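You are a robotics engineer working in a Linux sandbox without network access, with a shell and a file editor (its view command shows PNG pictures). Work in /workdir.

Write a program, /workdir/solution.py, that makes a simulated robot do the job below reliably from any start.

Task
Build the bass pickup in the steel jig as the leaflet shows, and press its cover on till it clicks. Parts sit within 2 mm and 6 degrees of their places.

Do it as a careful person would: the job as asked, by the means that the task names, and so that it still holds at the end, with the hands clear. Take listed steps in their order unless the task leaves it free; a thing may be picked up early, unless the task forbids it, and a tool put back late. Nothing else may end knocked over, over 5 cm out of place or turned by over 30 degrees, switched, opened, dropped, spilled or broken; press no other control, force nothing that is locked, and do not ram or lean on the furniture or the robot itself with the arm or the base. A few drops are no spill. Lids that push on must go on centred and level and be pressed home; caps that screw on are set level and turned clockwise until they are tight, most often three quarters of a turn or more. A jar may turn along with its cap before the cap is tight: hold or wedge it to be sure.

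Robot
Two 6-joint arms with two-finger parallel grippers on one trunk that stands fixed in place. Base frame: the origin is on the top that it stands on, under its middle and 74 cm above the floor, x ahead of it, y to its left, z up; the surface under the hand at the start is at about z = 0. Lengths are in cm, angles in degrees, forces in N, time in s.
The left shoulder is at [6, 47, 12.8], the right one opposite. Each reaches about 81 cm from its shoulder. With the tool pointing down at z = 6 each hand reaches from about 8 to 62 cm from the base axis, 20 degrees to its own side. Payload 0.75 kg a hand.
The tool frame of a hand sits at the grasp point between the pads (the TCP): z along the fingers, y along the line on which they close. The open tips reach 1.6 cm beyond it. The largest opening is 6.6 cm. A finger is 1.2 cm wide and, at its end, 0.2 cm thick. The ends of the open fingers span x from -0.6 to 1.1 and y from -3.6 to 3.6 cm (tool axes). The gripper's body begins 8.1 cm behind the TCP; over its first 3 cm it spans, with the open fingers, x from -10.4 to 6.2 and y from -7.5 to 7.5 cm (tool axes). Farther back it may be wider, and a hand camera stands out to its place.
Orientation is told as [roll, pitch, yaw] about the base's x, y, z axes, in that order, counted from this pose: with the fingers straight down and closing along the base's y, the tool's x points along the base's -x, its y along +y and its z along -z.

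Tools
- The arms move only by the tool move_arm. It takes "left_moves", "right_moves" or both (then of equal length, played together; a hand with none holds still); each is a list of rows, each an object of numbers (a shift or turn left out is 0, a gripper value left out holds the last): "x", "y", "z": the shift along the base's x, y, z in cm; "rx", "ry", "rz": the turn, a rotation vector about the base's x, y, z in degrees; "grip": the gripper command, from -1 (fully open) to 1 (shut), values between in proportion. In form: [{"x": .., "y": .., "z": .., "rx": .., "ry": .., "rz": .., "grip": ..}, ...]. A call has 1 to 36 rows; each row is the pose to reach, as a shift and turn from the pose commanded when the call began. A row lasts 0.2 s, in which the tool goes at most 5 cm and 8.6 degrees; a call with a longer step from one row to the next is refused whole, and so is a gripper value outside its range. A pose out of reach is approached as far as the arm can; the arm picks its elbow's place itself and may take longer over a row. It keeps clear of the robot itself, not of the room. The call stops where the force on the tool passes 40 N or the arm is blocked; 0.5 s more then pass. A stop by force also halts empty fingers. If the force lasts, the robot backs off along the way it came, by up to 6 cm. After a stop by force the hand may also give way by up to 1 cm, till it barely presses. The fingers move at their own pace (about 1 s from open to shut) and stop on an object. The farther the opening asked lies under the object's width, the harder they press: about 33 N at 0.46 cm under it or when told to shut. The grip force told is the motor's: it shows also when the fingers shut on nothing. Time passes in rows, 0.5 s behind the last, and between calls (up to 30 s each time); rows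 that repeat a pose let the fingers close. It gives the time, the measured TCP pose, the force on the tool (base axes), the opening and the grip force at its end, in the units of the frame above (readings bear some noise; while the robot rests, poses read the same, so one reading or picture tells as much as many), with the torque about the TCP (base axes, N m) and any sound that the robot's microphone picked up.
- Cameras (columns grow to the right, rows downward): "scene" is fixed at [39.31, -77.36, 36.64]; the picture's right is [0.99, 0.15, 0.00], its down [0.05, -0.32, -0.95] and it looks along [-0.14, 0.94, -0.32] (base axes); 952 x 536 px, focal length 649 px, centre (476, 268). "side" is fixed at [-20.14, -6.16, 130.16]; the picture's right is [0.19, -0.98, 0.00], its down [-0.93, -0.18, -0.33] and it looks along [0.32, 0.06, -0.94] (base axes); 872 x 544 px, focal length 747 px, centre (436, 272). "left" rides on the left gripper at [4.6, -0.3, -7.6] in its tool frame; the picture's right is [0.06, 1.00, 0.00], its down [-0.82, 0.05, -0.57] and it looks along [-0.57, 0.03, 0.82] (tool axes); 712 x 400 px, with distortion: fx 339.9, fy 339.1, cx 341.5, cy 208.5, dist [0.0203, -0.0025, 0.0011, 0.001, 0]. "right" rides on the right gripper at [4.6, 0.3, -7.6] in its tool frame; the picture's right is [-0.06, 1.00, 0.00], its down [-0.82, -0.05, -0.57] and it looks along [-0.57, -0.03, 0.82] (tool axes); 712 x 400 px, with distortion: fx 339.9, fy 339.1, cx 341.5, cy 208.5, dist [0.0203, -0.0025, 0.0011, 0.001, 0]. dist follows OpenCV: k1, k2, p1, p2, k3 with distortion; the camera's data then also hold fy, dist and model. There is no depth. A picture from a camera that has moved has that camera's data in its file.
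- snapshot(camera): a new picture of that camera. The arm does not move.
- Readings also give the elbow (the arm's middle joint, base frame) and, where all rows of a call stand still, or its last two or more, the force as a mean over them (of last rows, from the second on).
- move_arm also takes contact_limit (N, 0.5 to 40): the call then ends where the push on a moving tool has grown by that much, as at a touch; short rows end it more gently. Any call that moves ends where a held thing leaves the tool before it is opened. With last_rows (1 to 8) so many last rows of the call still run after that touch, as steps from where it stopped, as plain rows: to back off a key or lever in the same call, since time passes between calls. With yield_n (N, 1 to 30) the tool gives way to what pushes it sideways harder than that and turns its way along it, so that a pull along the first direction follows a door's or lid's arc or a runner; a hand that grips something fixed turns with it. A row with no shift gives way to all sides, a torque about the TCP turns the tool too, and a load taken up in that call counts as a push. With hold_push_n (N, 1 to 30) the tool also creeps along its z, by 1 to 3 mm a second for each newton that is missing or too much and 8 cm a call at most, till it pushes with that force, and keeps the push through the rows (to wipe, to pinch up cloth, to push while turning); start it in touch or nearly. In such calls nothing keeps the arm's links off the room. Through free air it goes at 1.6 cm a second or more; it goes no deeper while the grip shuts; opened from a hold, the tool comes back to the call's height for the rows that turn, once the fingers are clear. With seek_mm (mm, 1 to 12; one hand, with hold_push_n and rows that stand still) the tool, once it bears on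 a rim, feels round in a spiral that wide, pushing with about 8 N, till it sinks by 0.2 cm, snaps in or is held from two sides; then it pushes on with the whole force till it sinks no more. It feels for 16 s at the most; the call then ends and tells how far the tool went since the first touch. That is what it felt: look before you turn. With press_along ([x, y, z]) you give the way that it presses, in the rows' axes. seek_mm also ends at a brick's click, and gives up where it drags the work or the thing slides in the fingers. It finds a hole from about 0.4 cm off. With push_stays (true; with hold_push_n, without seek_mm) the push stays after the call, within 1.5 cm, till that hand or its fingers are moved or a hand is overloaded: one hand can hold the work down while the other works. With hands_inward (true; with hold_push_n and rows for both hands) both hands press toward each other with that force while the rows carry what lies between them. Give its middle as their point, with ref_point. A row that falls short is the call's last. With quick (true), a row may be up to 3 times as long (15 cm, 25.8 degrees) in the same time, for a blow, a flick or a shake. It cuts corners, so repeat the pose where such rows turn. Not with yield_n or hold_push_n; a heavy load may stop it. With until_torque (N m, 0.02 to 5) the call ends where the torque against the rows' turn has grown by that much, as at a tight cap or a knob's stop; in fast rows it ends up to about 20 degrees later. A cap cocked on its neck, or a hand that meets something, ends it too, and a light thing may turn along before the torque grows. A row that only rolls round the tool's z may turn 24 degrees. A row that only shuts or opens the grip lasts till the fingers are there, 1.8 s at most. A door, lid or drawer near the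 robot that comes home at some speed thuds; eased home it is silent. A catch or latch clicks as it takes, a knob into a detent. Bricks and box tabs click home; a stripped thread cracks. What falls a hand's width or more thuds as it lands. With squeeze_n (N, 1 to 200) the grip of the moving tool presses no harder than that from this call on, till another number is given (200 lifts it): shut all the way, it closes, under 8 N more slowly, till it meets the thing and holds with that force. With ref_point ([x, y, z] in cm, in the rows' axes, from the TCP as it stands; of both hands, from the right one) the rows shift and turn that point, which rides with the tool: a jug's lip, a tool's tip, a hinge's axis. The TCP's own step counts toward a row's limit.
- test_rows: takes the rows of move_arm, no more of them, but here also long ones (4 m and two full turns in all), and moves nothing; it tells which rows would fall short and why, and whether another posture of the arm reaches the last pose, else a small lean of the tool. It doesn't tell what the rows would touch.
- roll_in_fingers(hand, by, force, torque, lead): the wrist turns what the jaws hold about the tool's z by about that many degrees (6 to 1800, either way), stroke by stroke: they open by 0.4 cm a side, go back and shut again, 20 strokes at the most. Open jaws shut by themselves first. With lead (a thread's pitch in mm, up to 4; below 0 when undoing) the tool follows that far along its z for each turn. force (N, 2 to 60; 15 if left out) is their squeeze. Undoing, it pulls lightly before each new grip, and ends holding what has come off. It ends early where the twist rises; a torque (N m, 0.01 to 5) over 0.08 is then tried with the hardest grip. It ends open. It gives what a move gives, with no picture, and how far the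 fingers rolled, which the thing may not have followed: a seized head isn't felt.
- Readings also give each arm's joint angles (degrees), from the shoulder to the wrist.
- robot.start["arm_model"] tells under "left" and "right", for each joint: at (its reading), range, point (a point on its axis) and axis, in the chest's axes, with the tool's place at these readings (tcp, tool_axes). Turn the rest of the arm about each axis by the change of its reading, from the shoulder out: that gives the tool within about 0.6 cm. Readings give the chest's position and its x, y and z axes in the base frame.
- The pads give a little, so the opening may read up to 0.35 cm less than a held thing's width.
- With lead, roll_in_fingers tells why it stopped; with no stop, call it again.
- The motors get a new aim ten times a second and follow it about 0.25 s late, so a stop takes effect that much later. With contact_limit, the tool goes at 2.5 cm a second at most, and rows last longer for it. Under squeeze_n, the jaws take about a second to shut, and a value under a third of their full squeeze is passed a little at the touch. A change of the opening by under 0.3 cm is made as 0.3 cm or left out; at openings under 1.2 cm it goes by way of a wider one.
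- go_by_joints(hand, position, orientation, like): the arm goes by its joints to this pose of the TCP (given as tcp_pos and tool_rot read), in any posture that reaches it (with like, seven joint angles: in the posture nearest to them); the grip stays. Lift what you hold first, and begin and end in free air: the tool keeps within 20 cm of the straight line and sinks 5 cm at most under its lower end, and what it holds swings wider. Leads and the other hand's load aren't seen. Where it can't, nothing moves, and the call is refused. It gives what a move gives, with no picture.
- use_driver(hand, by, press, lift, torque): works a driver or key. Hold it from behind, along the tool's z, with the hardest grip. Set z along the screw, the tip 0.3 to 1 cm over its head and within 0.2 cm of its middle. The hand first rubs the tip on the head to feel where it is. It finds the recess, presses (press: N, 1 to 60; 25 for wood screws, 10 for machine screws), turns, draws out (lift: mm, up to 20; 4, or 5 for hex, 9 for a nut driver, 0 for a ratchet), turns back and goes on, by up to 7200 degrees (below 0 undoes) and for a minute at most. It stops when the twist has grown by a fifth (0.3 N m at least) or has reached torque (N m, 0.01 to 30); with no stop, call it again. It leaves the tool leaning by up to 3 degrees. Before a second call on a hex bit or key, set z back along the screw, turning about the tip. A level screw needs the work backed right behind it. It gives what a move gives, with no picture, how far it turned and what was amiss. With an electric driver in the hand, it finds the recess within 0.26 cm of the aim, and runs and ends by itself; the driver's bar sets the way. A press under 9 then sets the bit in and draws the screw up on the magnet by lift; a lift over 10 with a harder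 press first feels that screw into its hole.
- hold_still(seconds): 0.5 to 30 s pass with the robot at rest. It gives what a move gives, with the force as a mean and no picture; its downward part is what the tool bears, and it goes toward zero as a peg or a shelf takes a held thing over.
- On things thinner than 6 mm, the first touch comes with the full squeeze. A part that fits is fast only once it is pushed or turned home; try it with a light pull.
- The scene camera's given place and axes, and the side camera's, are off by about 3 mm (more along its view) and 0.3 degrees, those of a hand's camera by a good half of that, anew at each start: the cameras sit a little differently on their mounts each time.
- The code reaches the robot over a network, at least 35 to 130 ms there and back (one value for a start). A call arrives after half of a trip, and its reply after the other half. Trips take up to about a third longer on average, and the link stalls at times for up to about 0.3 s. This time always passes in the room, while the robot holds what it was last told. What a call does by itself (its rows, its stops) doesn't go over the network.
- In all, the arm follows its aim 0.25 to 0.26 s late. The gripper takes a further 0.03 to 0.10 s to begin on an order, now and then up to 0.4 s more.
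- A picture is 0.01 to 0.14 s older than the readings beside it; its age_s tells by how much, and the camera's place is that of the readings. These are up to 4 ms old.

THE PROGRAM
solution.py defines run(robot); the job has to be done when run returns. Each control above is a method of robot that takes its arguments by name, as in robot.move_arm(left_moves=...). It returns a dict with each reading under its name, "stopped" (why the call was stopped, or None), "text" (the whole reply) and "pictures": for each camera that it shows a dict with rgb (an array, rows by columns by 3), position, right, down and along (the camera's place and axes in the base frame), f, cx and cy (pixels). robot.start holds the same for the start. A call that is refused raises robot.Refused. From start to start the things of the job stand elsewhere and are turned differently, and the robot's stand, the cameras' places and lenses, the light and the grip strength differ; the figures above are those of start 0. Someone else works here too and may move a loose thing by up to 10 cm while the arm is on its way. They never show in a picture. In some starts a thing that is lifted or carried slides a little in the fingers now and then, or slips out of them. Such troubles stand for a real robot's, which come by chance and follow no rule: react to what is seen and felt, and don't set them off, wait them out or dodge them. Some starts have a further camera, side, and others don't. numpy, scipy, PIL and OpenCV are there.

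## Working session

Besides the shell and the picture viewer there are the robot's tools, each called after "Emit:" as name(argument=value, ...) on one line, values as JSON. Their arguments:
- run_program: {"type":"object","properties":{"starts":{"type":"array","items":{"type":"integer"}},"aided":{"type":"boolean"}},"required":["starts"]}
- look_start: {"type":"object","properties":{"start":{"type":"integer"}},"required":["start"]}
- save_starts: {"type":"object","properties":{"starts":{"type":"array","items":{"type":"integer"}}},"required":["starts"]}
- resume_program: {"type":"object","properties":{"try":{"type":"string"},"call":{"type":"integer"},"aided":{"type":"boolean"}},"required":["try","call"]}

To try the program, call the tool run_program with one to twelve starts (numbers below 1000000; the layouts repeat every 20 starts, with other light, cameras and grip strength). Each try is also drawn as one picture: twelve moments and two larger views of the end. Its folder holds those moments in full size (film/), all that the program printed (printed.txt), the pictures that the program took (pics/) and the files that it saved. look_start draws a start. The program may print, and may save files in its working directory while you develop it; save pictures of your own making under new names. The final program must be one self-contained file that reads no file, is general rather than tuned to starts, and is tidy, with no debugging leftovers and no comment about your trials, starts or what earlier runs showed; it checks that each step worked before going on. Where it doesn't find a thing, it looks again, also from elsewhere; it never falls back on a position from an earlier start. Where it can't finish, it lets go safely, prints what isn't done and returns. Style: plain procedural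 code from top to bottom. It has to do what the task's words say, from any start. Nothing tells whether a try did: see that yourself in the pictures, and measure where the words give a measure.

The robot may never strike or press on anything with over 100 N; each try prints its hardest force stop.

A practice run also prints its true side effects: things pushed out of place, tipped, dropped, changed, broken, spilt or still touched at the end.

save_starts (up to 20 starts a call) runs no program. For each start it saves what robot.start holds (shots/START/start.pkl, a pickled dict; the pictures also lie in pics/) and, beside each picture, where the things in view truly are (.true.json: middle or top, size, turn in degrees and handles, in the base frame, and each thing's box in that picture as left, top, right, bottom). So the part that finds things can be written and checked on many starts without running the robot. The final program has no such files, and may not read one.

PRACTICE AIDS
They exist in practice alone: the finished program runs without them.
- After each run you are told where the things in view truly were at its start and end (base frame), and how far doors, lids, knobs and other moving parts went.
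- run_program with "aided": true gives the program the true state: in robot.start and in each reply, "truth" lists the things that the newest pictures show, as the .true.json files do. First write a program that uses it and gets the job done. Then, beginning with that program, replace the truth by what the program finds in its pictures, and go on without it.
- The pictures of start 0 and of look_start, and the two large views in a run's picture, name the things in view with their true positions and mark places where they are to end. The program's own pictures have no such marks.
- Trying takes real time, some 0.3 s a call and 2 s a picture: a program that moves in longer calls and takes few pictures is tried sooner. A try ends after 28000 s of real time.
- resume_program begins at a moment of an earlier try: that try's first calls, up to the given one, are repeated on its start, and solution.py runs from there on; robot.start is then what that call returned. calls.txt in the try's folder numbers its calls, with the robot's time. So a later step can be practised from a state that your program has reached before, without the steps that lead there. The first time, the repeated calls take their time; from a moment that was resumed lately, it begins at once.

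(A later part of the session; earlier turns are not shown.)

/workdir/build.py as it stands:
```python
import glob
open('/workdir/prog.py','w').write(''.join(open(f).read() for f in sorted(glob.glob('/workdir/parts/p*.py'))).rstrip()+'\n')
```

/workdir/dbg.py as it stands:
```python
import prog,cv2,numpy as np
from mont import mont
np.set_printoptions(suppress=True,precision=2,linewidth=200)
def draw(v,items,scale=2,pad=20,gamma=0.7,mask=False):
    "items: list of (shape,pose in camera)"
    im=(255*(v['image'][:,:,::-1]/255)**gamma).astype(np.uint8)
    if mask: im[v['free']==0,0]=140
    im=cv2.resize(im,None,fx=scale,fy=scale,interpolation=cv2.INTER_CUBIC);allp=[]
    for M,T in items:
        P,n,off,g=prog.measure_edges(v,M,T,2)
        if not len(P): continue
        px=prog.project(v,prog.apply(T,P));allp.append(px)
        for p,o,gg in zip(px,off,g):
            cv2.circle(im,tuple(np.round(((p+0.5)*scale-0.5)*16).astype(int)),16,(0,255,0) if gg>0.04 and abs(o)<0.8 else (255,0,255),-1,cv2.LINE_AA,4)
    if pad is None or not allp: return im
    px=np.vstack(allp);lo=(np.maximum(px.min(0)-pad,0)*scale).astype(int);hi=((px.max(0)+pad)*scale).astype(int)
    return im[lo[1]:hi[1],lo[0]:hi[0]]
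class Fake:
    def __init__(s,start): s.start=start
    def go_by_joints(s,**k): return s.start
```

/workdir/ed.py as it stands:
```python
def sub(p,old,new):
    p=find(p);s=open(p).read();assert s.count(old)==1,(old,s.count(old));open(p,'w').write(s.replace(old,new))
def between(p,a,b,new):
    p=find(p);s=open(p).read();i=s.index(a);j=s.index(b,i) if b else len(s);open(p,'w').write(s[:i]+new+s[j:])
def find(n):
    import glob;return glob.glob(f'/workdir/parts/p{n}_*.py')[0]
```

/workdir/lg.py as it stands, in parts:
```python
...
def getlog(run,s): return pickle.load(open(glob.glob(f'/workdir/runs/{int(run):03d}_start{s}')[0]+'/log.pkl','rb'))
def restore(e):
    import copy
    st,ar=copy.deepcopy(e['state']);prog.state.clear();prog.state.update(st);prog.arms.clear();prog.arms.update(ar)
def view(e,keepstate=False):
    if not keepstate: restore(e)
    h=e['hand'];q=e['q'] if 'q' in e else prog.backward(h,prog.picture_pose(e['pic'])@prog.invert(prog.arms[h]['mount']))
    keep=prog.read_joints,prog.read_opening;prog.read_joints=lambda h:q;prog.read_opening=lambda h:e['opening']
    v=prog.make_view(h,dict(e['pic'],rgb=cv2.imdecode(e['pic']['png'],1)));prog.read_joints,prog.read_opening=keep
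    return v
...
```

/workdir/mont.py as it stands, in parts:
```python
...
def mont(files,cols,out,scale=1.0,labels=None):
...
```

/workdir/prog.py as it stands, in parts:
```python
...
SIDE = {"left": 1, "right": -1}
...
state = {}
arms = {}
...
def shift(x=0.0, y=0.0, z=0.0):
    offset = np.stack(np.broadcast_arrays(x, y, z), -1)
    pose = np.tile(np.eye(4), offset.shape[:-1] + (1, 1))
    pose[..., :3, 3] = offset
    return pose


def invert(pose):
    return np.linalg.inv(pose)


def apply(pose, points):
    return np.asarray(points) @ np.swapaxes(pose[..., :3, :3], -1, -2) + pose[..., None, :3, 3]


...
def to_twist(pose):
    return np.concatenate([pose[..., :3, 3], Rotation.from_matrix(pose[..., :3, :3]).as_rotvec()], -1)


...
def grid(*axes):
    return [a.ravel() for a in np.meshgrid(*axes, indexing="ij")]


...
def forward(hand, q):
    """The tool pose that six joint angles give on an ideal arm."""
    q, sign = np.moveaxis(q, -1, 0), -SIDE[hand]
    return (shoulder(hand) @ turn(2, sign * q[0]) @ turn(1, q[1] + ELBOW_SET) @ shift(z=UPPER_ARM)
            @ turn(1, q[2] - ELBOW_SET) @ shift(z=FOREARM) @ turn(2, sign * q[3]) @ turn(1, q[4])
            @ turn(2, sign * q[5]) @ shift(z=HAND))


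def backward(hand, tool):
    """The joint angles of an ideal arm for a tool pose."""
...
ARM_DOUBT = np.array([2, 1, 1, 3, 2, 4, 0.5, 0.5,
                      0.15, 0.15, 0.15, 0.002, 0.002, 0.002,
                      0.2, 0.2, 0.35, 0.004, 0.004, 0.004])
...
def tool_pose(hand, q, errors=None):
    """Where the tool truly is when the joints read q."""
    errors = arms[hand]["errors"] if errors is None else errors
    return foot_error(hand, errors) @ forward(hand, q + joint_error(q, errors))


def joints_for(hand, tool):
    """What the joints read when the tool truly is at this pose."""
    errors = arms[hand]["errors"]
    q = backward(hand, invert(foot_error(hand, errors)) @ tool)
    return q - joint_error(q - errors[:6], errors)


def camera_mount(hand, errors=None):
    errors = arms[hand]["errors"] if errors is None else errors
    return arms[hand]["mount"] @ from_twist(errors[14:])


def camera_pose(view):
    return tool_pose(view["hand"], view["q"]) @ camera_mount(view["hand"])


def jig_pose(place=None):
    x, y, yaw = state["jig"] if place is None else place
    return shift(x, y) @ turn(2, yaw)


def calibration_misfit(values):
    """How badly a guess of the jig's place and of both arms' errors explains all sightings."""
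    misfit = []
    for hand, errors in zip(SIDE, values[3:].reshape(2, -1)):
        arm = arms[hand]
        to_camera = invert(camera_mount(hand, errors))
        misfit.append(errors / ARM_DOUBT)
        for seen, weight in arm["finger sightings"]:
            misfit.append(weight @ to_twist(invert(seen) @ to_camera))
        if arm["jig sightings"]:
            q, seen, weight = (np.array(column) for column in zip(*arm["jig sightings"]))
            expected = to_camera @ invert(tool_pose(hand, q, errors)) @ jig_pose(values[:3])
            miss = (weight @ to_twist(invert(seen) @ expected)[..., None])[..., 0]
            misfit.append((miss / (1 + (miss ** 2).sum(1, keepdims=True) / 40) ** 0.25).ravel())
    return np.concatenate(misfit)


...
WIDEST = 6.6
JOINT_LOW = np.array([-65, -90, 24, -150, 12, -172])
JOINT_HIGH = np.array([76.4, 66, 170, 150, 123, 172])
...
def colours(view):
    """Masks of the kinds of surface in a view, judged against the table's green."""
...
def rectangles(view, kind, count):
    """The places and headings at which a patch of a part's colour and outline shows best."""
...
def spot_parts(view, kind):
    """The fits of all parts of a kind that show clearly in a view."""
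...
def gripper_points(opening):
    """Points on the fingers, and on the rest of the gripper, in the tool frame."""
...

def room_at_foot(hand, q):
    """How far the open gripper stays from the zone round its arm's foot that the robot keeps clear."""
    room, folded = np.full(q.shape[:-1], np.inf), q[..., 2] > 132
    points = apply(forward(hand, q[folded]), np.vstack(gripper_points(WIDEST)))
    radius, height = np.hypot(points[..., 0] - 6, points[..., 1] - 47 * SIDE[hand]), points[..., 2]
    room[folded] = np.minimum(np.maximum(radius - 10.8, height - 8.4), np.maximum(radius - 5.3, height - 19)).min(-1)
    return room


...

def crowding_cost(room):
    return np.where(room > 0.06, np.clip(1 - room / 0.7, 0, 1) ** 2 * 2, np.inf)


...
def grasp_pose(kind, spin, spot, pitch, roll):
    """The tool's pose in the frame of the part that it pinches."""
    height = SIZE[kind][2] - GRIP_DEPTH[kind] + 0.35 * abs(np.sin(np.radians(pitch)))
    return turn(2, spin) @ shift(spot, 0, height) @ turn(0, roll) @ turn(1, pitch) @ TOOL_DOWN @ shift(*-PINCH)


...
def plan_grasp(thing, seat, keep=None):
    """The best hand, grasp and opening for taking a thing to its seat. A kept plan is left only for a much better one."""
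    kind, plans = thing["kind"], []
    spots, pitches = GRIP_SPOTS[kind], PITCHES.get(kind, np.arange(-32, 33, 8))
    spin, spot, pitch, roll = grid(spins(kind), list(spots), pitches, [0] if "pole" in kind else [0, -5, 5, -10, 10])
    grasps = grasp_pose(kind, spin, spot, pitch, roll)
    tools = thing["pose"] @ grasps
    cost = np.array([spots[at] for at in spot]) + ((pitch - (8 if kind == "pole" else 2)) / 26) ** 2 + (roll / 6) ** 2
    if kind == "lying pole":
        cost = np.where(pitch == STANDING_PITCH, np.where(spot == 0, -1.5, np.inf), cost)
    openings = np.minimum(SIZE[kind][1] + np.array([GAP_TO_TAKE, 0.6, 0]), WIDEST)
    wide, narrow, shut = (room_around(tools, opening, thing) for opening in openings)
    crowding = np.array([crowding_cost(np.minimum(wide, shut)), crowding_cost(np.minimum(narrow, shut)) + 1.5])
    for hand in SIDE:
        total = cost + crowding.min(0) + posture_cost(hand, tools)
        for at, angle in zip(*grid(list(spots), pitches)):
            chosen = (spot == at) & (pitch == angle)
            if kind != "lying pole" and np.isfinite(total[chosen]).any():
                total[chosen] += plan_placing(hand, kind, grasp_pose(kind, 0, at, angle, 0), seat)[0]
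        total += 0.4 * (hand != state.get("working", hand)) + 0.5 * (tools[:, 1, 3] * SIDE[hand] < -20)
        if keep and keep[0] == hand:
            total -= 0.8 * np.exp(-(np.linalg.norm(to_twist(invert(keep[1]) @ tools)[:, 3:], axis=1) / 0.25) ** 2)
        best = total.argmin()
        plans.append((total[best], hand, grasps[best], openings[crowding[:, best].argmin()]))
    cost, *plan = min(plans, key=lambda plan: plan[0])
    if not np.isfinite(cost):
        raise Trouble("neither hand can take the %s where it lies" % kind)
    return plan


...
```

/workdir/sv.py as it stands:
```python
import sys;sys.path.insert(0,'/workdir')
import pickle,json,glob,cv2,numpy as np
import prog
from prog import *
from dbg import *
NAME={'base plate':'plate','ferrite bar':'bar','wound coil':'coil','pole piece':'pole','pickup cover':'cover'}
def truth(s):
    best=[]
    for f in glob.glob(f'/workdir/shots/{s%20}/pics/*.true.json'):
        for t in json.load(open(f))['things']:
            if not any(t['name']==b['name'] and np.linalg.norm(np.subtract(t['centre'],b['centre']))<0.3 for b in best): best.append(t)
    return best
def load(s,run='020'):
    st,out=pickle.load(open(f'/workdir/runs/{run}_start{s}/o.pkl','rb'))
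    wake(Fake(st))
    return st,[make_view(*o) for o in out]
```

```bash
cd /workdir; python3 - <<'E'
from ed import *
between(5,'def room_at_foot','def crowding_cost','''def room_at_foot(hand, q, opening):
    """How far the gripper stays from the zone round its arm's foot that the robot keeps clear."""
    room, folded = np.full(len(q), np.inf), q[:, 2] > 132
    points = apply(forward(hand, q[folded]), np.vstack(gripper_points(opening)))
    radius, height = np.hypot(points[..., 0] - 6, points[..., 1] - 47 * SIDE[hand]), points[..., 2]
    room[folded] = np.minimum(np.maximum(radius - 10.8, height - 8.4), np.maximum(radius - 4.3, height - 15)).min(-1)
    return room


def posture_cost(hand, tools, opening=WIDEST):
    """Grows as the arm nears its limits at a pose or just above it, and is endless beyond them."""
    cost = 0
    for lift in (0, 2.5):
        q = joints_for(hand, shift(z=lift) @ tools)
        room = (np.minimum(q - JOINT_LOW, JOINT_HIGH - q) / [2.5, 8, 28, 20, 8, 10])
        at_foot = (room_at_foot(hand, q * (room.min(-1, keepdims=True) > 0), opening) + 0.3) / 2.2
        strain = (np.clip(1 - np.c_[room, at_foot], 0, 1) ** 2) @ [1, 1, 1, 1, 1, 1, 4]
        cost = cost + np.where((room.min(-1) > 0) & (at_foot > 0), strain, np.inf)
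        for refused in arms[hand]["refused"]:
            cost = cost + 3 * np.exp(-np.square((q - refused) / [8, 10, 10, 20, 12, 30]).sum(-1))
    return cost


''')
sub(5,"total = cost + crowding.min(0) + posture_cost(hand, tools)\n","total = cost + crowding.min(0) + posture_cost(hand, tools, openings[0])\n")
E
python3 build.py; python3 - <<'E'
from prog import *
np.set_printoptions(suppress=True,precision=1,linewidth=200)
print(room_at_foot('left',np.array([[75,-29,157,12,40,158.],[75,-28,157.5,12,39,158.]]),3.4))
spin,pitch=grid([15,30,45,60],[24,32,40,48])
q=backward('right',shift(4.1,-34.4)@grasp_pose('pole',spin,0*spin,pitch,0*spin))
for z in (0,2.5,6):
  q=backward('right',shift(4.1,-34.4,z)@grasp_pose('pole',spin,0*spin,pitch,0*spin));print(room_at_foot('right',q,2.05))
print(spin,pitch,q[:,0])
E
```

```text
[0.6 0.5]
[-1.1 -0.9 -1.  -1.3 -0.9 -0.9 -0.9 -0.4 -0.9 -0.5  0.2  0.8 -0.2  0.6  0.9  0.9]
[-0.6 -0.4 -0.3 -0.4 -0.2 -0.   0.1  0.4  0.2  0.5  0.7  0.8  0.8  0.9  0.9  0.9]
[0.3 0.3 0.3 0.3 0.4 0.4 0.5 0.5 0.5 0.6 0.7 0.8 0.8 0.9 0.9 0.9]
[15 15 15 15 30 30 30 30 45 45 45 45 60 60 60 60] [24 32 40 48 24 32 40 48 24 32 40 48 24 32 40 48] [65.2 58.9 54.1 50.6 70.7 65.9 62.2 59.5 76.6 73.  70.3 68.3 82.6 80.1 78.2 76.8]
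```

```bash
cd /workdir; python3 lg.py 27 13 1.1 31 32 29 30
```

```text
(no output)
```

View /workdir/tmp/v.png

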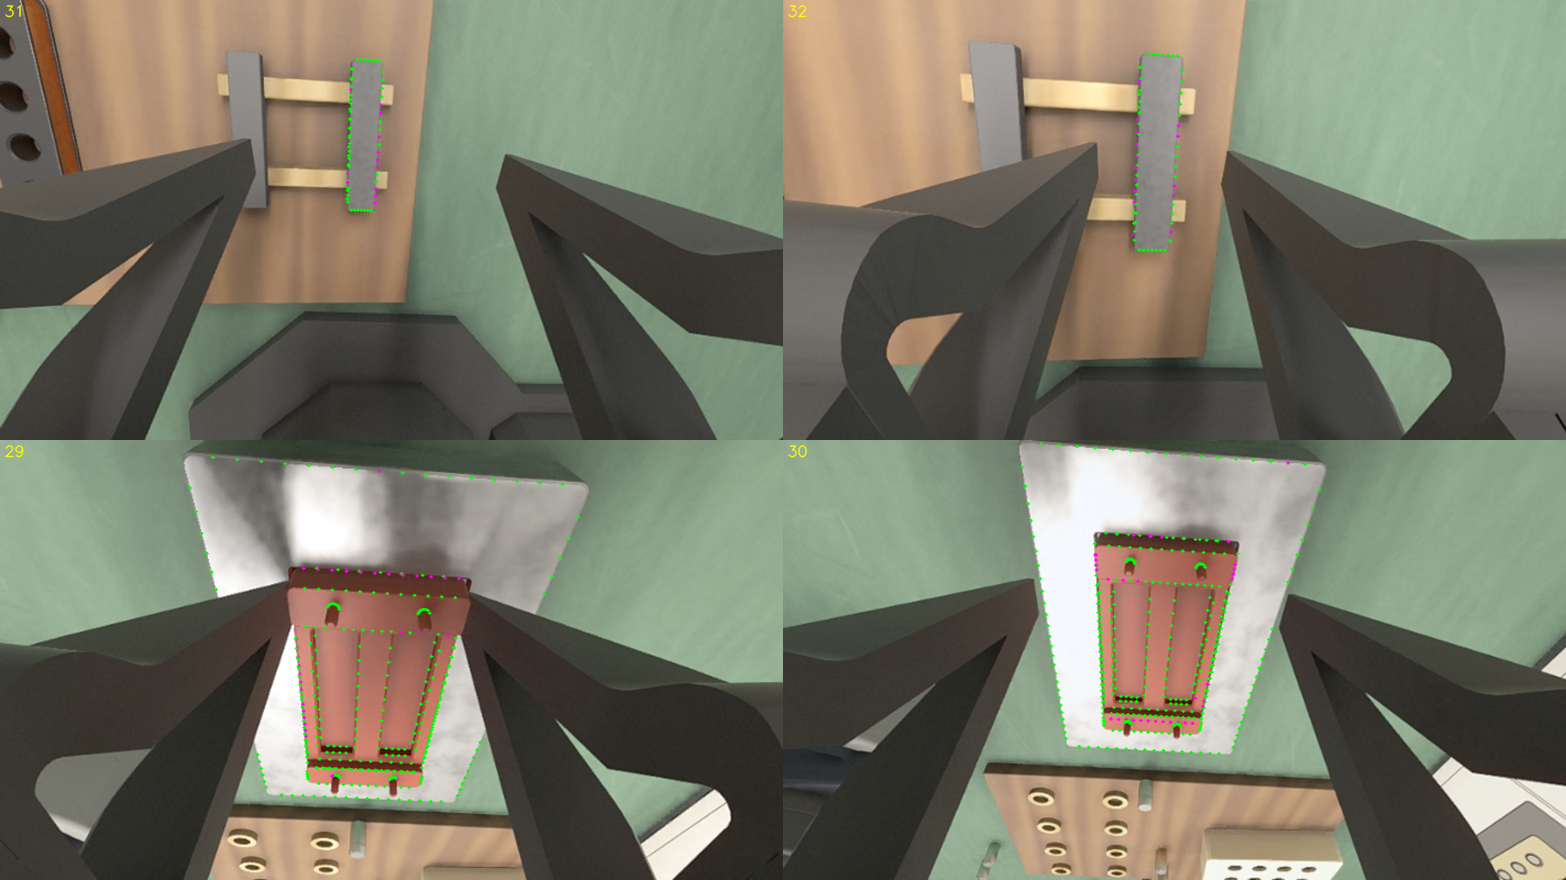

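```bash
cd /workdir; sed -n 18,40p runs/027_start6/log.txt | cut -c1-220; grep -n "PART\|TROUBLE" runs/027_start8/log.txt | cut -c1-150
```

```text
 170 #85 v29 PART bar 0
 179 #89 v30   again 0.19 bar [ 8.08 16.83  1.81] sh 0.80/65 | est-true [ 0.4  0.1 -0.2] tilt 0/0
 182 #91 v31   again 0.08 bar [ 8.13 16.9   1.8 ] sh 0.95/65 | est-true [ 0.4  0.2 -0.2] tilt 0/0
 189 #95 v31    settle mm [-0.3 -0.3  0.2] [0.  0.1 0. ]
 191 #96 v31  picked left w 1.07 pinch [0.03 0.   0.61] axis [-0.53  0.15 -0.84] q [ 73. -11. 153.  64.  19. 111.]
 196 #98 v32    held mm [-1.5  0.2  1.2] deg [ 3.9  1.6 -0.1] sh 0.74/43 pinch [0.16 0.01 0.5 ] w 1.07
 196 #98 v32   aim side 0.17 h 1.25 work [ 1.3 -1.  -0.1] off [-0.5 -0.3] sh 0.89/103 | est-true [ 0.3 -0.1 -0. ] tilt 4/11 F [-1.0, -0.4, -1.6]
 201 #101 v32    settle mm [ 0.4  1.  -1.4] [0.1 0.1 0.4]
 201 #102 v33    held mm [ 0.   0.3 -0.8] deg [ 2.2 -0.4  0.3] sh 0.90/42 pinch [0.17 0.01 0.58] w 1.07
 201 #102 v33   aim side 0.12 h 0.78 work [ 1.4 -1.   0. ] off [-0.5 -0.3] sh 0.86/110 | est-true [ 0.3 -0.1 -0.1] tilt 2/7 F [-3.1, 7.5, -1.4]
 204 #104 v33    settle mm [ 0.6 -1.1  1.6] [-0.7 -0.2  0.3]
 204 #105 v34    held mm [1.8 0.1 0.2] deg [ 0.9 -0.7 -0. ] sh 0.95/43 pinch [-0.01  0.    0.56] w 1.07
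 204 #105 v34   aim side 0.33 h 0.58 work [ 1.4 -1.   0.1] off [-0.5 -0.3] sh 0.92/103 | est-true [ 0.2  0.1 -0.1] tilt 2/5 F [-2.1, 5.1, -3.0]
 207 #106 v34    settle mm [ 0.5 -0.1  0.3] [0.  0.1 0.3]
 207 #107 v35    held mm [ 0.1 -0.   0.5] deg [ 0.5  0.4 -0. ] sh 0.97/35 pinch [-0.03  0.01  0.51] w 1.07
 207 #107 v35   aim side 0.09 h 0.74 work [ 1.4 -1.3  0.1] off [-0.4 -0.3] sh 0.91/111 | est-true [ 0.3  0.1 -0. ] tilt 1/4 F [0.6, -1.1, 0.2]
 207 #107 v35    lift 0.28
 209 #109 v36    held mm [-0.1 -0.1 -0.2] deg [ 0.3 -0.7  0.2] sh 1.00/34 pinch [-0.02  0.02  0.53] w 1.07
 209 #109 v36   aim side 0.05 h 0.26 work [ 1.4 -1.3  0.3] off [-0.4 -0.3] sh 0.94/113 | est-true [ 0.3  0.1 -0.1] tilt 1/3 F [1.4, -6.0, 1.3]
 209 #109 v36   lowered 0.2625359058520722
 209 #109 v36    lift 0.28
 217 #113 v37  seated bar mm [-0.  -0.5 -1.1] deg [-0.1  0.3 -0.1] sh 1.00/50 | est-true [ 0.1  0.  -0.1] tilt 0/0
 217 #113 v37 PART bar 1
2: 139 #76 v29 PART plate 0
18: 204 #98 v35 PART bar 0
34: 240 #119 v41 PART bar 1
50: 278 #139 v47 PART coil 0
69: 328 #167 v54 PART coil 1
85: 368 #188 v60 PART pole 0
88: 393 #198 v63 TROUBLE in approach the pole is not where it was
89: 393 #198 v63 PART pole 0
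92: 403 #204 v66 TROUBLE in approach the pole is not where it was
93: 403 #204 v66 PART pole 0
138: 516 #277 v88 TROUBLE in insert the pole does not go into its seat
141: 527 #281 v88 PART pole 0
190: 628 #349 v110 TROUBLE in insert the pole does not go into its seat
193: 643 #355 v110 PART pole 0
208: 679 #378 v117 TROUBLE in glide the right arm cannot reach there
211: 699 #386 v117 PART pole 0
262: 824 #468 v141 TROUBLE in insert the pole does not go into its seat
265: 835 #472 v141 PART pole 0
312: 958 #554 v164 TROUBLE in insert the pole does not go into its seat
315: 969 #558 v164 PART pole 0
331:1012 #584 v171 PART pole 1
368:1116 #640 v187 TROUBLE in inspect the pole does not show in its seat
369:1116 #640 v187 PART pole 0
372:1137 #649 v190 TROUBLE in approach the pole is not where it was
373:1137 #649 v190 PART pole 0
417:1262 #726 v211 TROUBLE in insert the pole does not go into its seat
```

```bash
cd /workdir; sed -n 1p runs/027_start8/log.txt | cut -c1-900; awk '/PART pole 0/{f=1} f{print; n++} n>70{exit}' runs/027_start8/log.txt | cut -c1-200
```

```text
 139 #76 v29 survey jig [31.15  8.46 90.55] leaflet [ 49.  -16.5  28.2] [(array([32.88, 29.  ]), 90, array([ 8.62, 12.5 ])), (array([ 31.88, -12.25]), 90, array([ 8.88, 12.5 ]))] [8, 3] co[ 38.  -12.7   2.3]0.94 pl[43.9 35.1  1.3]0.90 co[22.9 20.5  1.8]0.90 co[43.7 23.8  1.8]0.86 ba[27.7 29.   1.7]0.85 ba[23.1 29.   1.8]0.85 ba[48.9  4.3  0.1]0.63 po[ 24.4 -23.    1. ]0.92 po[ 18.8 -21.3   1. ]0.91 po[ 21.7 -15.8   2. ]0.93 po[ 32.  -12.2   1.9]0.95 po[36.3 -5.   1.9]0.96 po[42.3 -5.5  1.8]0.93 po[ 42.6 -16.1   1.9]0.93 ly[45.6 -8.4  0.5]0.94 po[37.6 -4.6  1.8]0.96
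 368 #188 v60 PART pole 0
 374 #191 v61   again inf pole [36.3  -5.04  1.85] sh 0.00/0 | est-true [-0.  -0.1  0.1] tilt 0/0
 393 #198 v63  looked about [36.3  -5.04  1.85] co[ 38.  -12.7   2.3]0.94 ba[48.9  4.3  0.1]0.63 po[ 24.4 -23.    1. ]0.93 po[ 18.8 -21.3   1. ]0.91 po[ 21.7 -15.8   2. ]0.93 po[ 32.1 -12.2   1.9]0.95
 393 #198 v63 TROUBLE in approach the pole is not where it was
 393 #198 v63 PART pole 0
 397 #200 v64   again inf pole [37.56 -4.59  1.8 ] sh 0.00/0 | est-true [ 1.3  0.3 -0. ] tilt 0/0
 403 #204 v66  looked about [37.56 -4.59  1.8 ] co[ 38.  -12.7   2.3]0.94 ba[48.9  4.3  0.1]0.63 po[ 24.4 -23.    1. ]0.93 po[ 18.8 -21.3   1. ]0.91 po[ 21.7 -15.8   2. ]0.93 po[ 32.1 -12.2   1.9]0.95
 403 #204 v66 TROUBLE in approach the pole is not where it was
 403 #204 v66 PART pole 0
 407 #206 v67   again 0.07 pole [ 32.12 -12.19   1.98] sh 0.00/0 | est-true [ 0.  -0.2  0.2] tilt 0/0
 411 #208 v68   again 0.07 pole [ 32.17 -12.18   2.02] sh 0.00/0 | est-true [ 0.1 -0.2  0.2] tilt 0/0
 416 #211 v68    settle mm [-0.3 -0.7 -0.2] [-0.1 -0.1  0.1]
 418 #212 v68  picked right w 0.79 pinch [0.03 0.   1.32] axis [-0.14  0.   -0.99] q [49. 27. 90.  7. 69. 46.]
 425 #215 v69    held mm [-0.1  0.1  0.2] deg [ 0.1  2.2 -0. ] sh 0.65/47 pinch [-0.01 -0.    1.3 ] w 0.79
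 425 #215 v69   aim side 2.26 h 2.55 work [0.3 0.5 0.1] off [-0.2  0.1] sh 0.48/137 | est-true [ 0.2 -0.2  0.1] tilt 2/1 F [-5.9, -10.9, -3.0]
 431 #218 v69    settle mm [-1.   0.  -0.5] [-0.1 -0.2 -0. ]
 431 #219 v70   aim side 0.09 h 1.84 work [-0.3  0.1 -0.2] off [-0.2  0.1] sh 0.45/104 | est-true [ 0.3 -0.2  0.1] tilt 0/1 F [-2.9, -3.5, 0.0]
 431 #219 v70    lift 0.16
 434 #221 v71   aim side 0.13 h 1.33 work [ 1.1 -0.2 -0.1] off [-0.2  0.1] sh 0.55/100 | est-true [ 0.3 -0.2  0. ] tilt 1/1 F [-0.7, -1.4, 1.2]
 437 #223 v72   aim side inf h 1.46 work [ 3.4  4.2 -1.9] off [-0.2  0.1] sh 0.54/97 | est-true [ 0.3 -0.2 -0. ] tilt 1/1 F [-4.6, -8.2, 1.4]
 439 #224 v72   lowered None
 442 #226 v73    held mm [ 1.3 -0.1  0. ] deg [-0.  -1.1 -0. ] sh 0.78/23 pinch [-0.12  0.    1.3 ] w 0.79
 442 #226 v73   aim side 1.75 h 1.93 work [-4.1  3.5  2.5] off [-0.2  0.1] sh 0.54/124 | est-true [ 0.2 -0.3 -0. ] tilt 1/2 F [-0.4, -3.0, -0.5]
 447 #229 v73    settle mm [0.2 1.7 1.4] [ 0.6 -0.1 -0.1]
 447 #230 v74   aim side 1.02 h 2.00 work [ 4.4  2.5 -1.4] off [-0.2  0.1] sh 0.49/100 | est-true [ 0.2 -0.3 -0. ] tilt 1/1 F [-7.2, -14.6, -4.5]
 450 #231 v74    settle mm [-0.1  0.1 -0.3] [-0.  -0.   0.3]
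 450 #232 v75   aim side 0.46 h 1.65 work [ 0.2  0.2 -0.1] off [-0.2  0.1] sh 0.53/115 | est-true [ 0.3 -0.4  0. ] tilt 0/1 F [-2.7, -5.3, -1.0]
 456 #235 v75    settle mm [-1.8  1.3 -0.9] [0.2 0.  0.1]
 456 #236 v76   aim side 0.67 h 1.56 work [-6.   3.2  2.6] off [-0.2  0.1] sh 0.47/110 | est-true [ 0.2 -0.3  0. ] tilt 0/1 F [0.7, 2.8, 1.9]
 460 #239 v77    held mm [ 0.1 -0.  -0.1] deg [-0.  -0.2 -0. ] sh 0.79/24 pinch [-0.13  0.01  1.31] w 0.79
 460 #239 v77   aim side 2.11 h 2.55 work [ 0.2  0.2 -0.4] off [-0.2  0.1] sh 0.43/166 | est-true [ 0.3 -0.4  0. ] tilt 0/1 F [-2.5, -6.6, -1.5]
 466 #242 v77    settle mm [-0.   2.5  2.8] [ 0.6 -0.1  0.1]
 466 #243 v78   aim side 0.51 h 1.15 work [-6.1  3.7  2.8] off [-0.2  0.1] sh 0.50/134 | est-true [ 0.3 -0.3  0. ] tilt 1/1 F [-5.7, -11.6, -3.8]
 470 #245 v78    settle mm [ 0.3 -0.4  0.7] [-0.3  0.   0. ]
 470 #246 v79   aim side 0.90 h 2.09 work [ 3.2  3.2 -1.3] off [-0.2  0.1] sh 0.51/122 | est-true [ 0.2 -0.4 -0. ] tilt 0/1 F [0.7, 0.3, -1.0]
 475 #249 v79    settle mm [ 0.2  1.  -0.1] [ 0.2  0.1 -0.1]
 475 #250 v80   aim side 0.65 h 1.30 work [-4.2  4.6  3.3] off [-0.2  0.1] sh 0.52/114 | est-true [ 0.3 -0.4  0. ] tilt 0/1 F [2.3, 4.2, 1.2]
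 480 #253 v81    held mm [-0.1  0.  -0.1] deg [ 0.1  0.4 -0. ] sh 0.82/24 pinch [-0.13  0.01  1.32] w 0.79
 480 #253 v81   aim side 1.82 h 2.11 work [-6.5  3.8  3.5] off [-0.2  0.1] sh 0.50/129 | est-true [ 0.2 -0.3 -0. ] tilt 0/1 F [4.5, 7.3, 1.1]
 485 #255 v81    settle mm [0.1 0.1 2.2] [-0.   0.1 -0. ]
 485 #256 v82   aim side 0.24 h 1.58 work [-4.2  3.7  3.1] off [-0.2  0.1] sh 0.51/101 | est-true [ 0.2 -0.3 -0. ] tilt 0/1 F [0.2, 4.2, 1.4]
 488 #258 v82    settle mm [-1.2 -0.1 -0.5] [-0.2  0.1  0. ]
 488 #259 v83   aim side 0.13 h 1.81 work [-5.3  2.5  2.9] off [-0.2  0.1] sh 0.51/109 | est-true [ 0.2 -0.3  0. ] tilt 0/1 F [2.9, 8.5, 3.1]
 492 #261 v83    settle mm [ 0.2  0.3 -1.6] [ 0.2 -0.1  0. ]
 492 #262 v84   aim side 0.69 h 2.17 work [ 0.7 -0.1  0.3] off [-0.2  0.1] sh 0.50/136 | est-true [ 0.2 -0.3  0. ] tilt 0/1 F [-2.0, -3.9, -0.9]
 496 #265 v85    held mm [ 0.  -0.  -0.1] deg [-0.1 -0.  -0. ] sh 0.83/24 pinch [-0.13  0.01  1.33] w 0.79
 496 #265 v85   aim side 1.89 h 2.54 work [-5.4  4.1  3.6] off [-0.2  0.1] sh 0.49/132 | est-true [ 0.2 -0.4  0. ] tilt 0/1 F [-0.4, -4.4, -1.0]
 502 #268 v85    settle mm [-0.2 -0.7  0.4] [-0.2 -0.1  0.1]
 502 #269 v86   aim side 0.20 h 1.74 work [-2.7  3.7  3.3] off [-0.2  0.1] sh 0.53/105 | est-true [ 0.2 -0.3 -0. ] tilt 0/1 F [4.7, 8.8, 2.2]
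 507 #271 v86    settle mm [ 0.2 -0.7 -3.3] [-0.   0.2  0.3]
 507 #272 v87   aim side 0.40 h 2.07 work [-5.7  1.7  3.4] off [-0.1 -0.1] sh 0.52/118 | est-true [ 0.3 -0.4 -0.1] tilt 0/1 F [-8.7, -18.6, -3.1]
 513 #275 v87    settle mm [-0.8  0.   0.2] [0. 0. 0.]
 513 #276 v88   aim side 0.75 h 2.20 work [ 2.   1.9 -1.3] off [-0.1 -0.1] sh 0.52/100 | est-true [ 0.3 -0.3 -0. ] tilt 0/1 F [-2.8, -5.8, -2.4]
 516 #277 v88 TROUBLE in insert the pole does not go into its seat
 516 #277 v88  place pole [21.  4.] -90
 522 #279 v88    settle mm [-1.9 -0.1  0.5] [ 0.3 -0.   0.1]
 527 #281 v88 PART pole 0
 529 #283 v89   again 0.15 pole [21.15  4.    0.9 ] sh 0.00/0 | est-true [ 0.2 -0.3  0. ] tilt 0/0
 532 #285 v90   again 0.07 pole [21.22  4.02  0.88] sh 0.00/0 | est-true [ 0.3 -0.3 -0. ] tilt 0/0
 538 #288 v90    settle mm [ 0.4 -0.3  0.4] [-0.2 -0.  -0.1]
 540 #289 v90  picked right w 0.79 pinch [-0.03 -0.    1.26] axis [-0.14 -0.   -0.99] q [ 72.  35.  77.   4.  60. 160.]
 543 #291 v91    held mm [-0.3 -0.2  0.1] deg [-0.3  0.2 -0. ] sh 0.84/25 pinch [0.   0.01 1.25] w 0.79
 543 #291 v91   aim side 1.98 h 2.75 work [-5.8  3.   2.1] off [-0.1 -0.1] sh 0.46/134 | est-true [ 0.2 -0.2  0.1] tilt 0/0 F [-7.3, -17.2, -3.7]
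 546 #292 v91    settle mm [ 0.  -0.3  1. ] [ 0.1 -0.2  0.2]
 546 #293 v92   aim side 0.01 h 1.59 work [-5.6  2.7  2.7] off [-0.1 -0.1] sh 0.51/130 | est-true [ 0.2 -0.3  0.1] tilt 0/1 F [-4.6, -7.4, -2.9]
 546 #293 v92    lift 0.24
 549 #295 v93   aim side 0.56 h 1.30 work [ 0.4  0.2 -0. ] off [-0.1 -0.1] sh 0.48/124 | est-true [ 0.3 -0.3 -0. ] tilt 0/1 F [5.5, 12.1, 5.6]
 552 #296 v93   lowered None
 554 #298 v94    held mm [-0.  -0.1  0.1] deg [-0.4  0.1  0. ] sh 0.83/25 pinch [0.   0.01 1.24] w 0.79
 554 #298 v94   aim side 2.15 h 2.50 work [ 0.2  0.5 -0. ] off [-0.1 -0.1] sh 0.45/159 | est-true [ 0.2 -0.3  0. ] tilt 1/1 F [-2.7, -6.0, -1.8]
 559 #300 v94    settle mm [-0.2  0.5 -0.5] [ 0.1 -0.2  0. ]
```

```bash
cd /workdir; python3 lg.py 27 8 2.2:170:0:530:250 60 69 70 72
```

```text
(no output)
```

View /workdir/tmp/v.png

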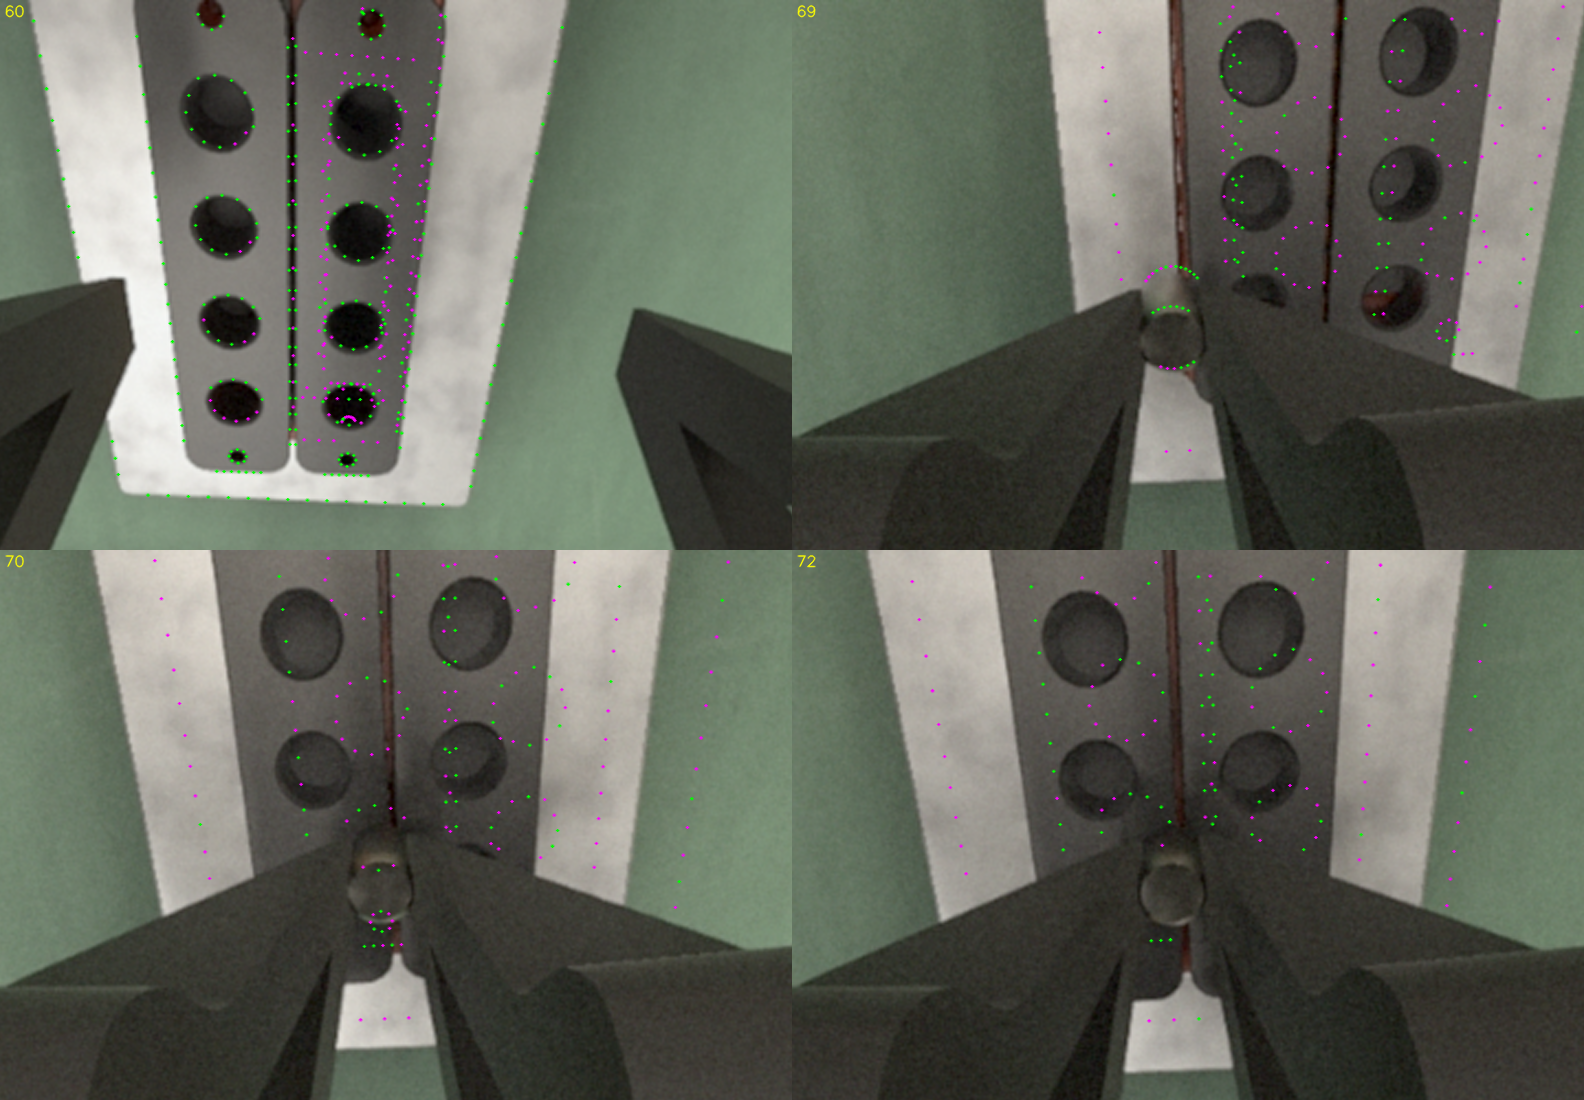

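```bash
cd /workdir; cat t9.py; cat ev.py; cat dbg.py; python3 - <<'E'
from lg import *
from prog import *
np.set_printoptions(suppress=True,precision=2,linewidth=200)
L=getlog(27,8)
for k,e in enumerate(L[:31]):
    v=view(e);n=len(arms[e['hand']]['jig sightings'])
    m=spot_parts(v,'jig')
    print(k,e['hand'],e['by'],n,state.get('jig'),[(round(x['share'],2),x['count'],(camera_pose(v)@x['pose'])[:3,3]) for x in m],rectangles(v,'jig',2))
E
```

```text
# replay the survey of a logged run and compare with the truth
from lg import *
from sv import *
import time
def replay(run,s):
    L=getlog(run,s);wake(Fake(pickle.load(open(f'/workdir/shots/{s%20}/start.pkl','rb'))))
    for h in SIDE: arms[h]['mount']=L[0]['state'][1][h]['mount']
    E=[]
    for e in L:
        if e['state'][0]['things']: break
        if e['by'] in('sweep','study_jig'): E.append(e)
    for h in SIDE: sight_fingers([view(e,True) for e in E if e['hand']==h][:6])
    V=[]
    for n,e in enumerate(E):
        v=view(e,True)
        if n<12 or e['by']=='study_jig': sight_jig(v)
        if e['by']=='sweep': V.append(v)
    map_table(V);return L,V
def report(s):
    T=[t for t in truth(s) if t['name'] in NAME];used=set()
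    for th in state['things']:
        m=apply(th['pose'],[[0,0,0.9 if th['kind']=='plate' else SIZE[th['kind']][2]/2]])[0]
        d,i=min([(np.linalg.norm(m-t['centre']),i) for i,t in enumerate(T) if NAME[t['name']] in th['kind']])
        if d<2: used.add(i)
        print('   ',th['kind'],m-T[i]['centre'] if d<2 else ('FALSE',m),'tilt',round(float(tilt(th['pose']))),T[i]['tilt'],'merit %.2f'%th['merit'])
    print('   missed',[(t['name'],t['centre'],t['tilt']) for i,t in enumerate(T) if i not in used])
if __name__=='__main__':
    for s in map(int,sys.argv[2:]):
        L,V=replay(sys.argv[1],s);print(s,state['jig'],state['leaflet'],[(p[:2,3],heading(p),h) for p,h in state['boards']],[t for t in truth(s) if t['name']=='pole board'])
        t0=time.time();notice(V);print(time.time()-t0)
        report(s)
"dev: iterate over logged free-hand views with truth"
from lg import *
P=prog;np.set_printoptions(suppress=True,precision=2,linewidth=200)
def things(e):
    T=e['truth'];return (T['things'] if isinstance(T,dict) else T) or []
def views(sets=((22,0,999),(22,10,999),(22,3,80),(22,9,310)),by=('sweep','look_at','approach'),step=1):
    for run,s,top in sets:
        L=getlog(run,s);st=next(x for x in L if x['by']=='approach');k0=next(i for i,x in enumerate(L) if x is st)
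        for k,e in list(enumerate(L))[:top:step]:
            if e['by'] not in by or not e['truth']: continue
            if k<k0: restore(st);v=view(e,True)
            else: v=view(e)
            yield '%d/%d/%d'%(run,s,k),e,v
import prog,cv2,numpy as np
from mont import mont
np.set_printoptions(suppress=True,precision=2,linewidth=200)
def draw(v,items,scale=2,pad=20,gamma=0.7,mask=False):
    "items: list of (shape,pose in camera)"
    im=(255*(v['image'][:,:,::-1]/255)**gamma).astype(np.uint8)
    if mask: im[v['free']==0,0]=140
    im=cv2.resize(im,None,fx=scale,fy=scale,interpolation=cv2.INTER_CUBIC);allp=[]
    for M,T in items:
        P,n,off,g=prog.measure_edges(v,M,T,2)
        if not len(P): continue
        px=prog.project(v,prog.apply(T,P));allp.append(px)
        for p,o,gg in zip(px,off,g):
            cv2.circle(im,tuple(np.round(((p+0.5)*scale-0.5)*16).astype(int)),16,(0,255,0) if gg>0.04 and abs(o)<0.8 else (255,0,255),-1,cv2.LINE_AA,4)
    if pad is None or not allp: return im
    px=np.vstack(allp);lo=(np.maximum(px.min(0)-pad,0)*scale).astype(int);hi=((px.max(0)+pad)*scale).astype(int)
    return im[lo[1]:hi[1],lo[0]:hi[0]]
class Fake:
    def __init__(s,start): s.start=start
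    def go_by_joints(s,**k): return s.start
0 left survey 0 None [] []
1 right survey 0 None [] []
2 left sweep 0 None [] []
3 left sweep 0 None [] []
4 left sweep 0 None [(np.float32(0.94), 128, array([28.57,  9.24, -0.44]))] [(np.float64(28.5), np.float64(9.25), np.float64(90.0)), (np.float64(31.25), np.float64(6.5), np.float64(0.0))]
5 left sweep 0 None [(np.float32(1.0), 145, array([28.66,  8.44,  0.6 ]))] [(np.float64(28.75), np.float64(8.5), np.float64(90.0)), (np.float64(50.5), np.float64(2.25), np.float64(90.0))]
6 left sweep 0 None [(np.float32(1.0), 81, array([29.12,  7.6 ,  0.77]))] [(np.float64(28.75), np.float64(6.75), np.float64(90.0)), (np.float64(50.25), np.float64(20.25), np.float64(90.0))]
7 left sweep 0 None [] []
8 right sweep 0 [31.55  8.85 91.24] [] []
9 right sweep 0 [31.55  8.85 91.24] [] []
10 right sweep 0 [31.55  8.85 91.24] [] []
11 right sweep 0 [31.55  8.85 91.24] [(np.float32(0.95), 87, array([29.35,  7.78,  0.19]))] [(np.float64(29.25), np.float64(7.75), np.float64(90.0))]
12 right sweep 0 [31.55  8.85 91.24] [] []
13 right sweep 0 [31.55  8.85 91.24] [] []
14 right sweep 1 [31.26  8.57 90.75] [] []
15 right sweep 1 [31.26  8.57 90.75] [] []
16 right sweep 1 [31.26  8.57 90.75] [] []
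17 right study_jig 1 [31.26  8.57 90.75] [] []
18 right study_jig 1 [31.26  8.57 90.75] [(np.float32(1.0), 147, array([29.73,  7.42,  0.06]))] [(np.float64(29.75), np.float64(7.25), np.float64(90.0)), (np.float64(27.25), np.float64(10.25), np.float64(0.0))]
19 right study_jig 2 [31.31  8.59 90.84] [(np.float32(1.0), 128, array([29.74,  7.37, -0.05]))] [(np.float64(29.75), np.float64(7.25), np.float64(90.0))]
20 right study_jig 3 [31.32  8.59 90.86] [] []
21 right study_jig 3 [31.32  8.59 90.86] [] [(np.float64(51.0), np.float64(18.25), np.float64(90.0)), (np.float64(53.5), np.float64(16.25), np.float64(7.5))]
22 left sweep 3 [31.32  8.59 90.86] [] []
23 left sweep 3 [31.32  8.59 90.86] [(np.float32(1.0), 94, array([31.21,  8.37, -0.21]))] [(np.float64(31.5), np.float64(8.5), np.float64(90.0)), (np.float64(53.75), np.float64(21.25), np.float64(90.0))]
24 left sweep 3 [31.32  8.59 90.86] [(np.float32(1.0), 86, array([31.22,  8.45,  0.09]))] [(np.float64(31.5), np.float64(8.5), np.float64(90.0))]
25 left study_jig 3 [31.32  8.59 90.86] [(np.float32(1.0), 135, array([31.28,  8.65,  0.03]))] [(np.float64(31.25), np.float64(8.75), np.float64(90.0))]
26 left study_jig 4 [31.28  8.6  90.84] [(np.float32(0.89), 113, array([31.29,  8.68, -0.04]))] [(np.float64(31.25), np.float64(8.75), np.float64(90.0))]
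27 left study_jig 5 [31.26  8.59 90.77] [(np.float32(0.99), 68, array([31.32,  8.65, -0.05]))] [(np.float64(31.25), np.float64(8.75), np.float64(90.0))]
28 left study_jig 6 [31.25  8.53 90.71] [(np.float32(1.0), 80, array([31.25,  8.52,  0.01]))] [(np.float64(31.25), np.float64(8.25), np.float64(90.0))]
29 left study_jig 7 [31.22  8.49 90.63] [(np.float32(1.0), 125, array([31.17,  8.51,  0.04]))] [(np.float64(31.25), np.float64(8.5), np.float64(90.0))]
30 left approach 8 [31.15  8.46 90.55] [] []
```

```bash
cd /workdir; python3 - <<'E'
from ed import *
between(1,'def calibration_misfit',None,'''def sighting_misses(values):
    """How far each sighting is, in its own doubt, from what a guess of the jig's place and the arms' errors gives."""
    misses = []
    for hand, errors in zip(SIDE, values[3:].reshape(2, -1)):
        to_camera = invert(camera_mount(hand, errors))
        for seen, weight in arms[hand]["finger sightings"]:
            misses.append(weight @ to_twist(invert(seen) @ to_camera))
        if arms[hand]["jig sightings"]:
            q, seen, weight = (np.array(column) for column in zip(*arms[hand]["jig sightings"]))
            expected = to_camera @ invert(tool_pose(hand, q, errors)) @ jig_pose(values[:3])
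            misses.append((weight @ to_twist(invert(seen) @ expected)[..., None])[..., 0])
    return np.vstack(misses)


def calibrate():
    """Updates the jig's place and the errors of both arms, trusting a sighting the less the worse it fits."""
    values = np.concatenate([state["jig"]] + [arms[hand]["errors"] for hand in SIDE])
    scale = np.concatenate([[30, 30, 100], ARM_DOUBT, ARM_DOUBT])
    for _ in range(2):
        misses = sighting_misses(values).ravel()
        slope = np.array([sighting_misses(values + step).ravel() - misses for step in np.diag(scale * 1e-5)]) / 1e-5
        astray, step = np.append([0, 0, 0], values[3:]) / scale, np.zeros(len(values))
        for _ in range(6):
            trust = np.repeat((1 + np.square(misses - step @ slope).reshape(-1, 6).sum(1) / 40) ** -0.5, 6)
            step = np.linalg.solve(slope * trust @ slope.T + np.eye(len(values)), slope * trust @ misses + astray)
        values = values - scale * step
    state["jig"] = values[:3]
    for hand, errors in zip(SIDE, values[3:].reshape(2, -1)):
        arms[hand]["errors"] = errors


''')
E
python3 build.py; python3 - <<'E'
from lg import *
from prog import *
import time
np.set_printoptions(suppress=True,precision=2,linewidth=200)
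for d in sorted(glob.glob('runs/02[567]_start*')):
    f=sorted(glob.glob(d+'/ck_*.pkl'),key=lambda f:int(f.split('_')[-1][:-4]))
    if not f: continue
    restore({'state':pickle.load(open(f[0],'rb'))})
    val=lambda:np.concatenate([state["jig"]] + [arms[hand]["errors"] for hand in SIDE])
    print(d,state['jig'],np.linalg.norm(sighting_misses(val()),axis=1).round(0))
    t=time.time();calibrate();print('     ',state['jig'],np.linalg.norm(sighting_misses(val()),axis=1).round(0),time.time()-t)
    print('     ',arms['left']['errors'][:8],arms['right']['errors'][:8])
L=getlog(27,8);ims=[]
for k in (12,17,20,21):
    v=view(L[k]);ims+=[draw(v,[],1,None),np.repeat(colours(v)['steel'][...,None]*np.uint8(255),3,2)]
mont(ims,2,'tmp/v.png',1,list(range(8)))
E
```

```text
runs/026_start1 [25.4   8.16 91.02] [1. 1. 2. 2. 1. 2. 1. 1. 1. 5. 3. 2. 1.]
      [25.47  8.2  91.11] [1. 1. 2. 2. 1. 2. 1. 1. 1. 5. 3. 2. 1.] 0.06195068359375
      [-1.69 -0.06 -0.17  1.64  1.16 -0.41 -0.13 -0.12] [ 1.51  0.86 -1.7  -4.48 -1.38 -3.38  0.7   0.03]
runs/026_start3 [19.55  2.87 89.26] [0. 1. 2. 1. 1. 2. 1. 2. 1. 1. 3. 2. 1. 2. 3. 1.]
      [19.55  2.87 89.26] [0. 1. 2. 1. 1. 2. 1. 2. 1. 1. 3. 2. 1. 2. 3. 1.] 0.061293601989746094
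      [ 1.59  0.13 -0.02 -2.61 -0.9   2.44 -0.03 -0.12] [-0.43  0.27 -0.6  -0.32  2.94  0.59 -0.07 -0.08]
runs/026_start7 [29.38  7.88 89.26] [0. 1. 1. 2. 1. 2. 4. 1. 1. 0. 1. 1. 1.]
      [29.37  7.88 89.26] [1. 1. 1. 2. 1. 2. 4. 1. 1. 0. 1. 1. 1.] 0.06262683868408203
      [ 1.76 -0.1  -0.01 -3.3   0.42 -2.08 -0.13  0.05] [-0.55 -0.23  0.11  0.91  2.68  1.43  0.07 -0.01]
runs/026_start9 [24.68 -1.92 90.31] [1. 1. 2. 2. 1. 2. 1. 2. 0. 1. 2. 3. 1. 1. 2. 1.]
      [24.68 -1.92 90.31] [1. 1. 2. 2. 1. 2. 1. 2. 0. 1. 2. 3. 1. 1. 2. 1.] 0.0631556510925293
      [-0.57 -0.23 -0.07  0.7   1.79  0.25 -0.16 -0.05] [ 0.04  0.11 -1.02  0.84  1.7   2.   -0.2   0.04]
runs/027_start13 [15.26  7.88 89.9 ] [0. 1. 1. 2. 2. 1. 1. 0. 1. 1.]
      [15.26  7.87 89.9 ] [0. 1. 1. 2. 2. 1. 1. 0. 1. 1.] 0.0608065128326416
      [-0.25 -0.3   0.04  1.36 -1.24 -0.41  0.15 -0.22] [-0.81 -0.18  0.18  1.45  0.06  4.31  0.01  0.01]
runs/027_start16 [14.82  3.09 89.66] [0. 2. 2. 4. 2. 1. 1. 1. 4. 4. 5. 5.]
      [14.87  3.13 89.73] [0. 2. 2. 4. 2. 1. 1. 1. 2. 1. 2. 1.] 0.0649728775024414
      [ 0.98 -0.49  0.08 -1.28 -1.07  4.51 -0.09 -0.22] [-1.43 -0.09 -0.03  4.55  0.67  2.94 -0.4  -0.42]
runs/027_start6 [15.16 -1.99 89.57] [0. 2. 1. 4. 2. 1. 1. 1. 1. 1. 2. 2. 1.]
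      [15.16 -2.   89.57] [0. 2. 1. 4. 2. 1. 1. 1. 1. 1. 2. 2. 1.] 0.06286907196044922
      [ 1.33  0.11 -0.11 -2.48 -1.97  1.1  -0.25 -0.18] [ 0.47  0.18 -0.48 -1.39 -0.69  2.21 -0.11 -0.17]
runs/027_start8 [31.15  8.46 90.55] [ 1.  2.  2.  1.  2.  2.  3.  0.  2.  0. 45. 40. 42.]
      [30.45  8.02 89.55] [1. 2. 1. 1. 1. 1. 3. 1. 1. 0. 2. 1. 1.] 0.0658421516418457
      [ 1.64  0.18 -0.17 -3.85 -2.14 -0.95 -0.05  0.13] [ 0.35  0.2  -0.3  -1.24 -1.09  1.14 -0.1  -0.01]
```

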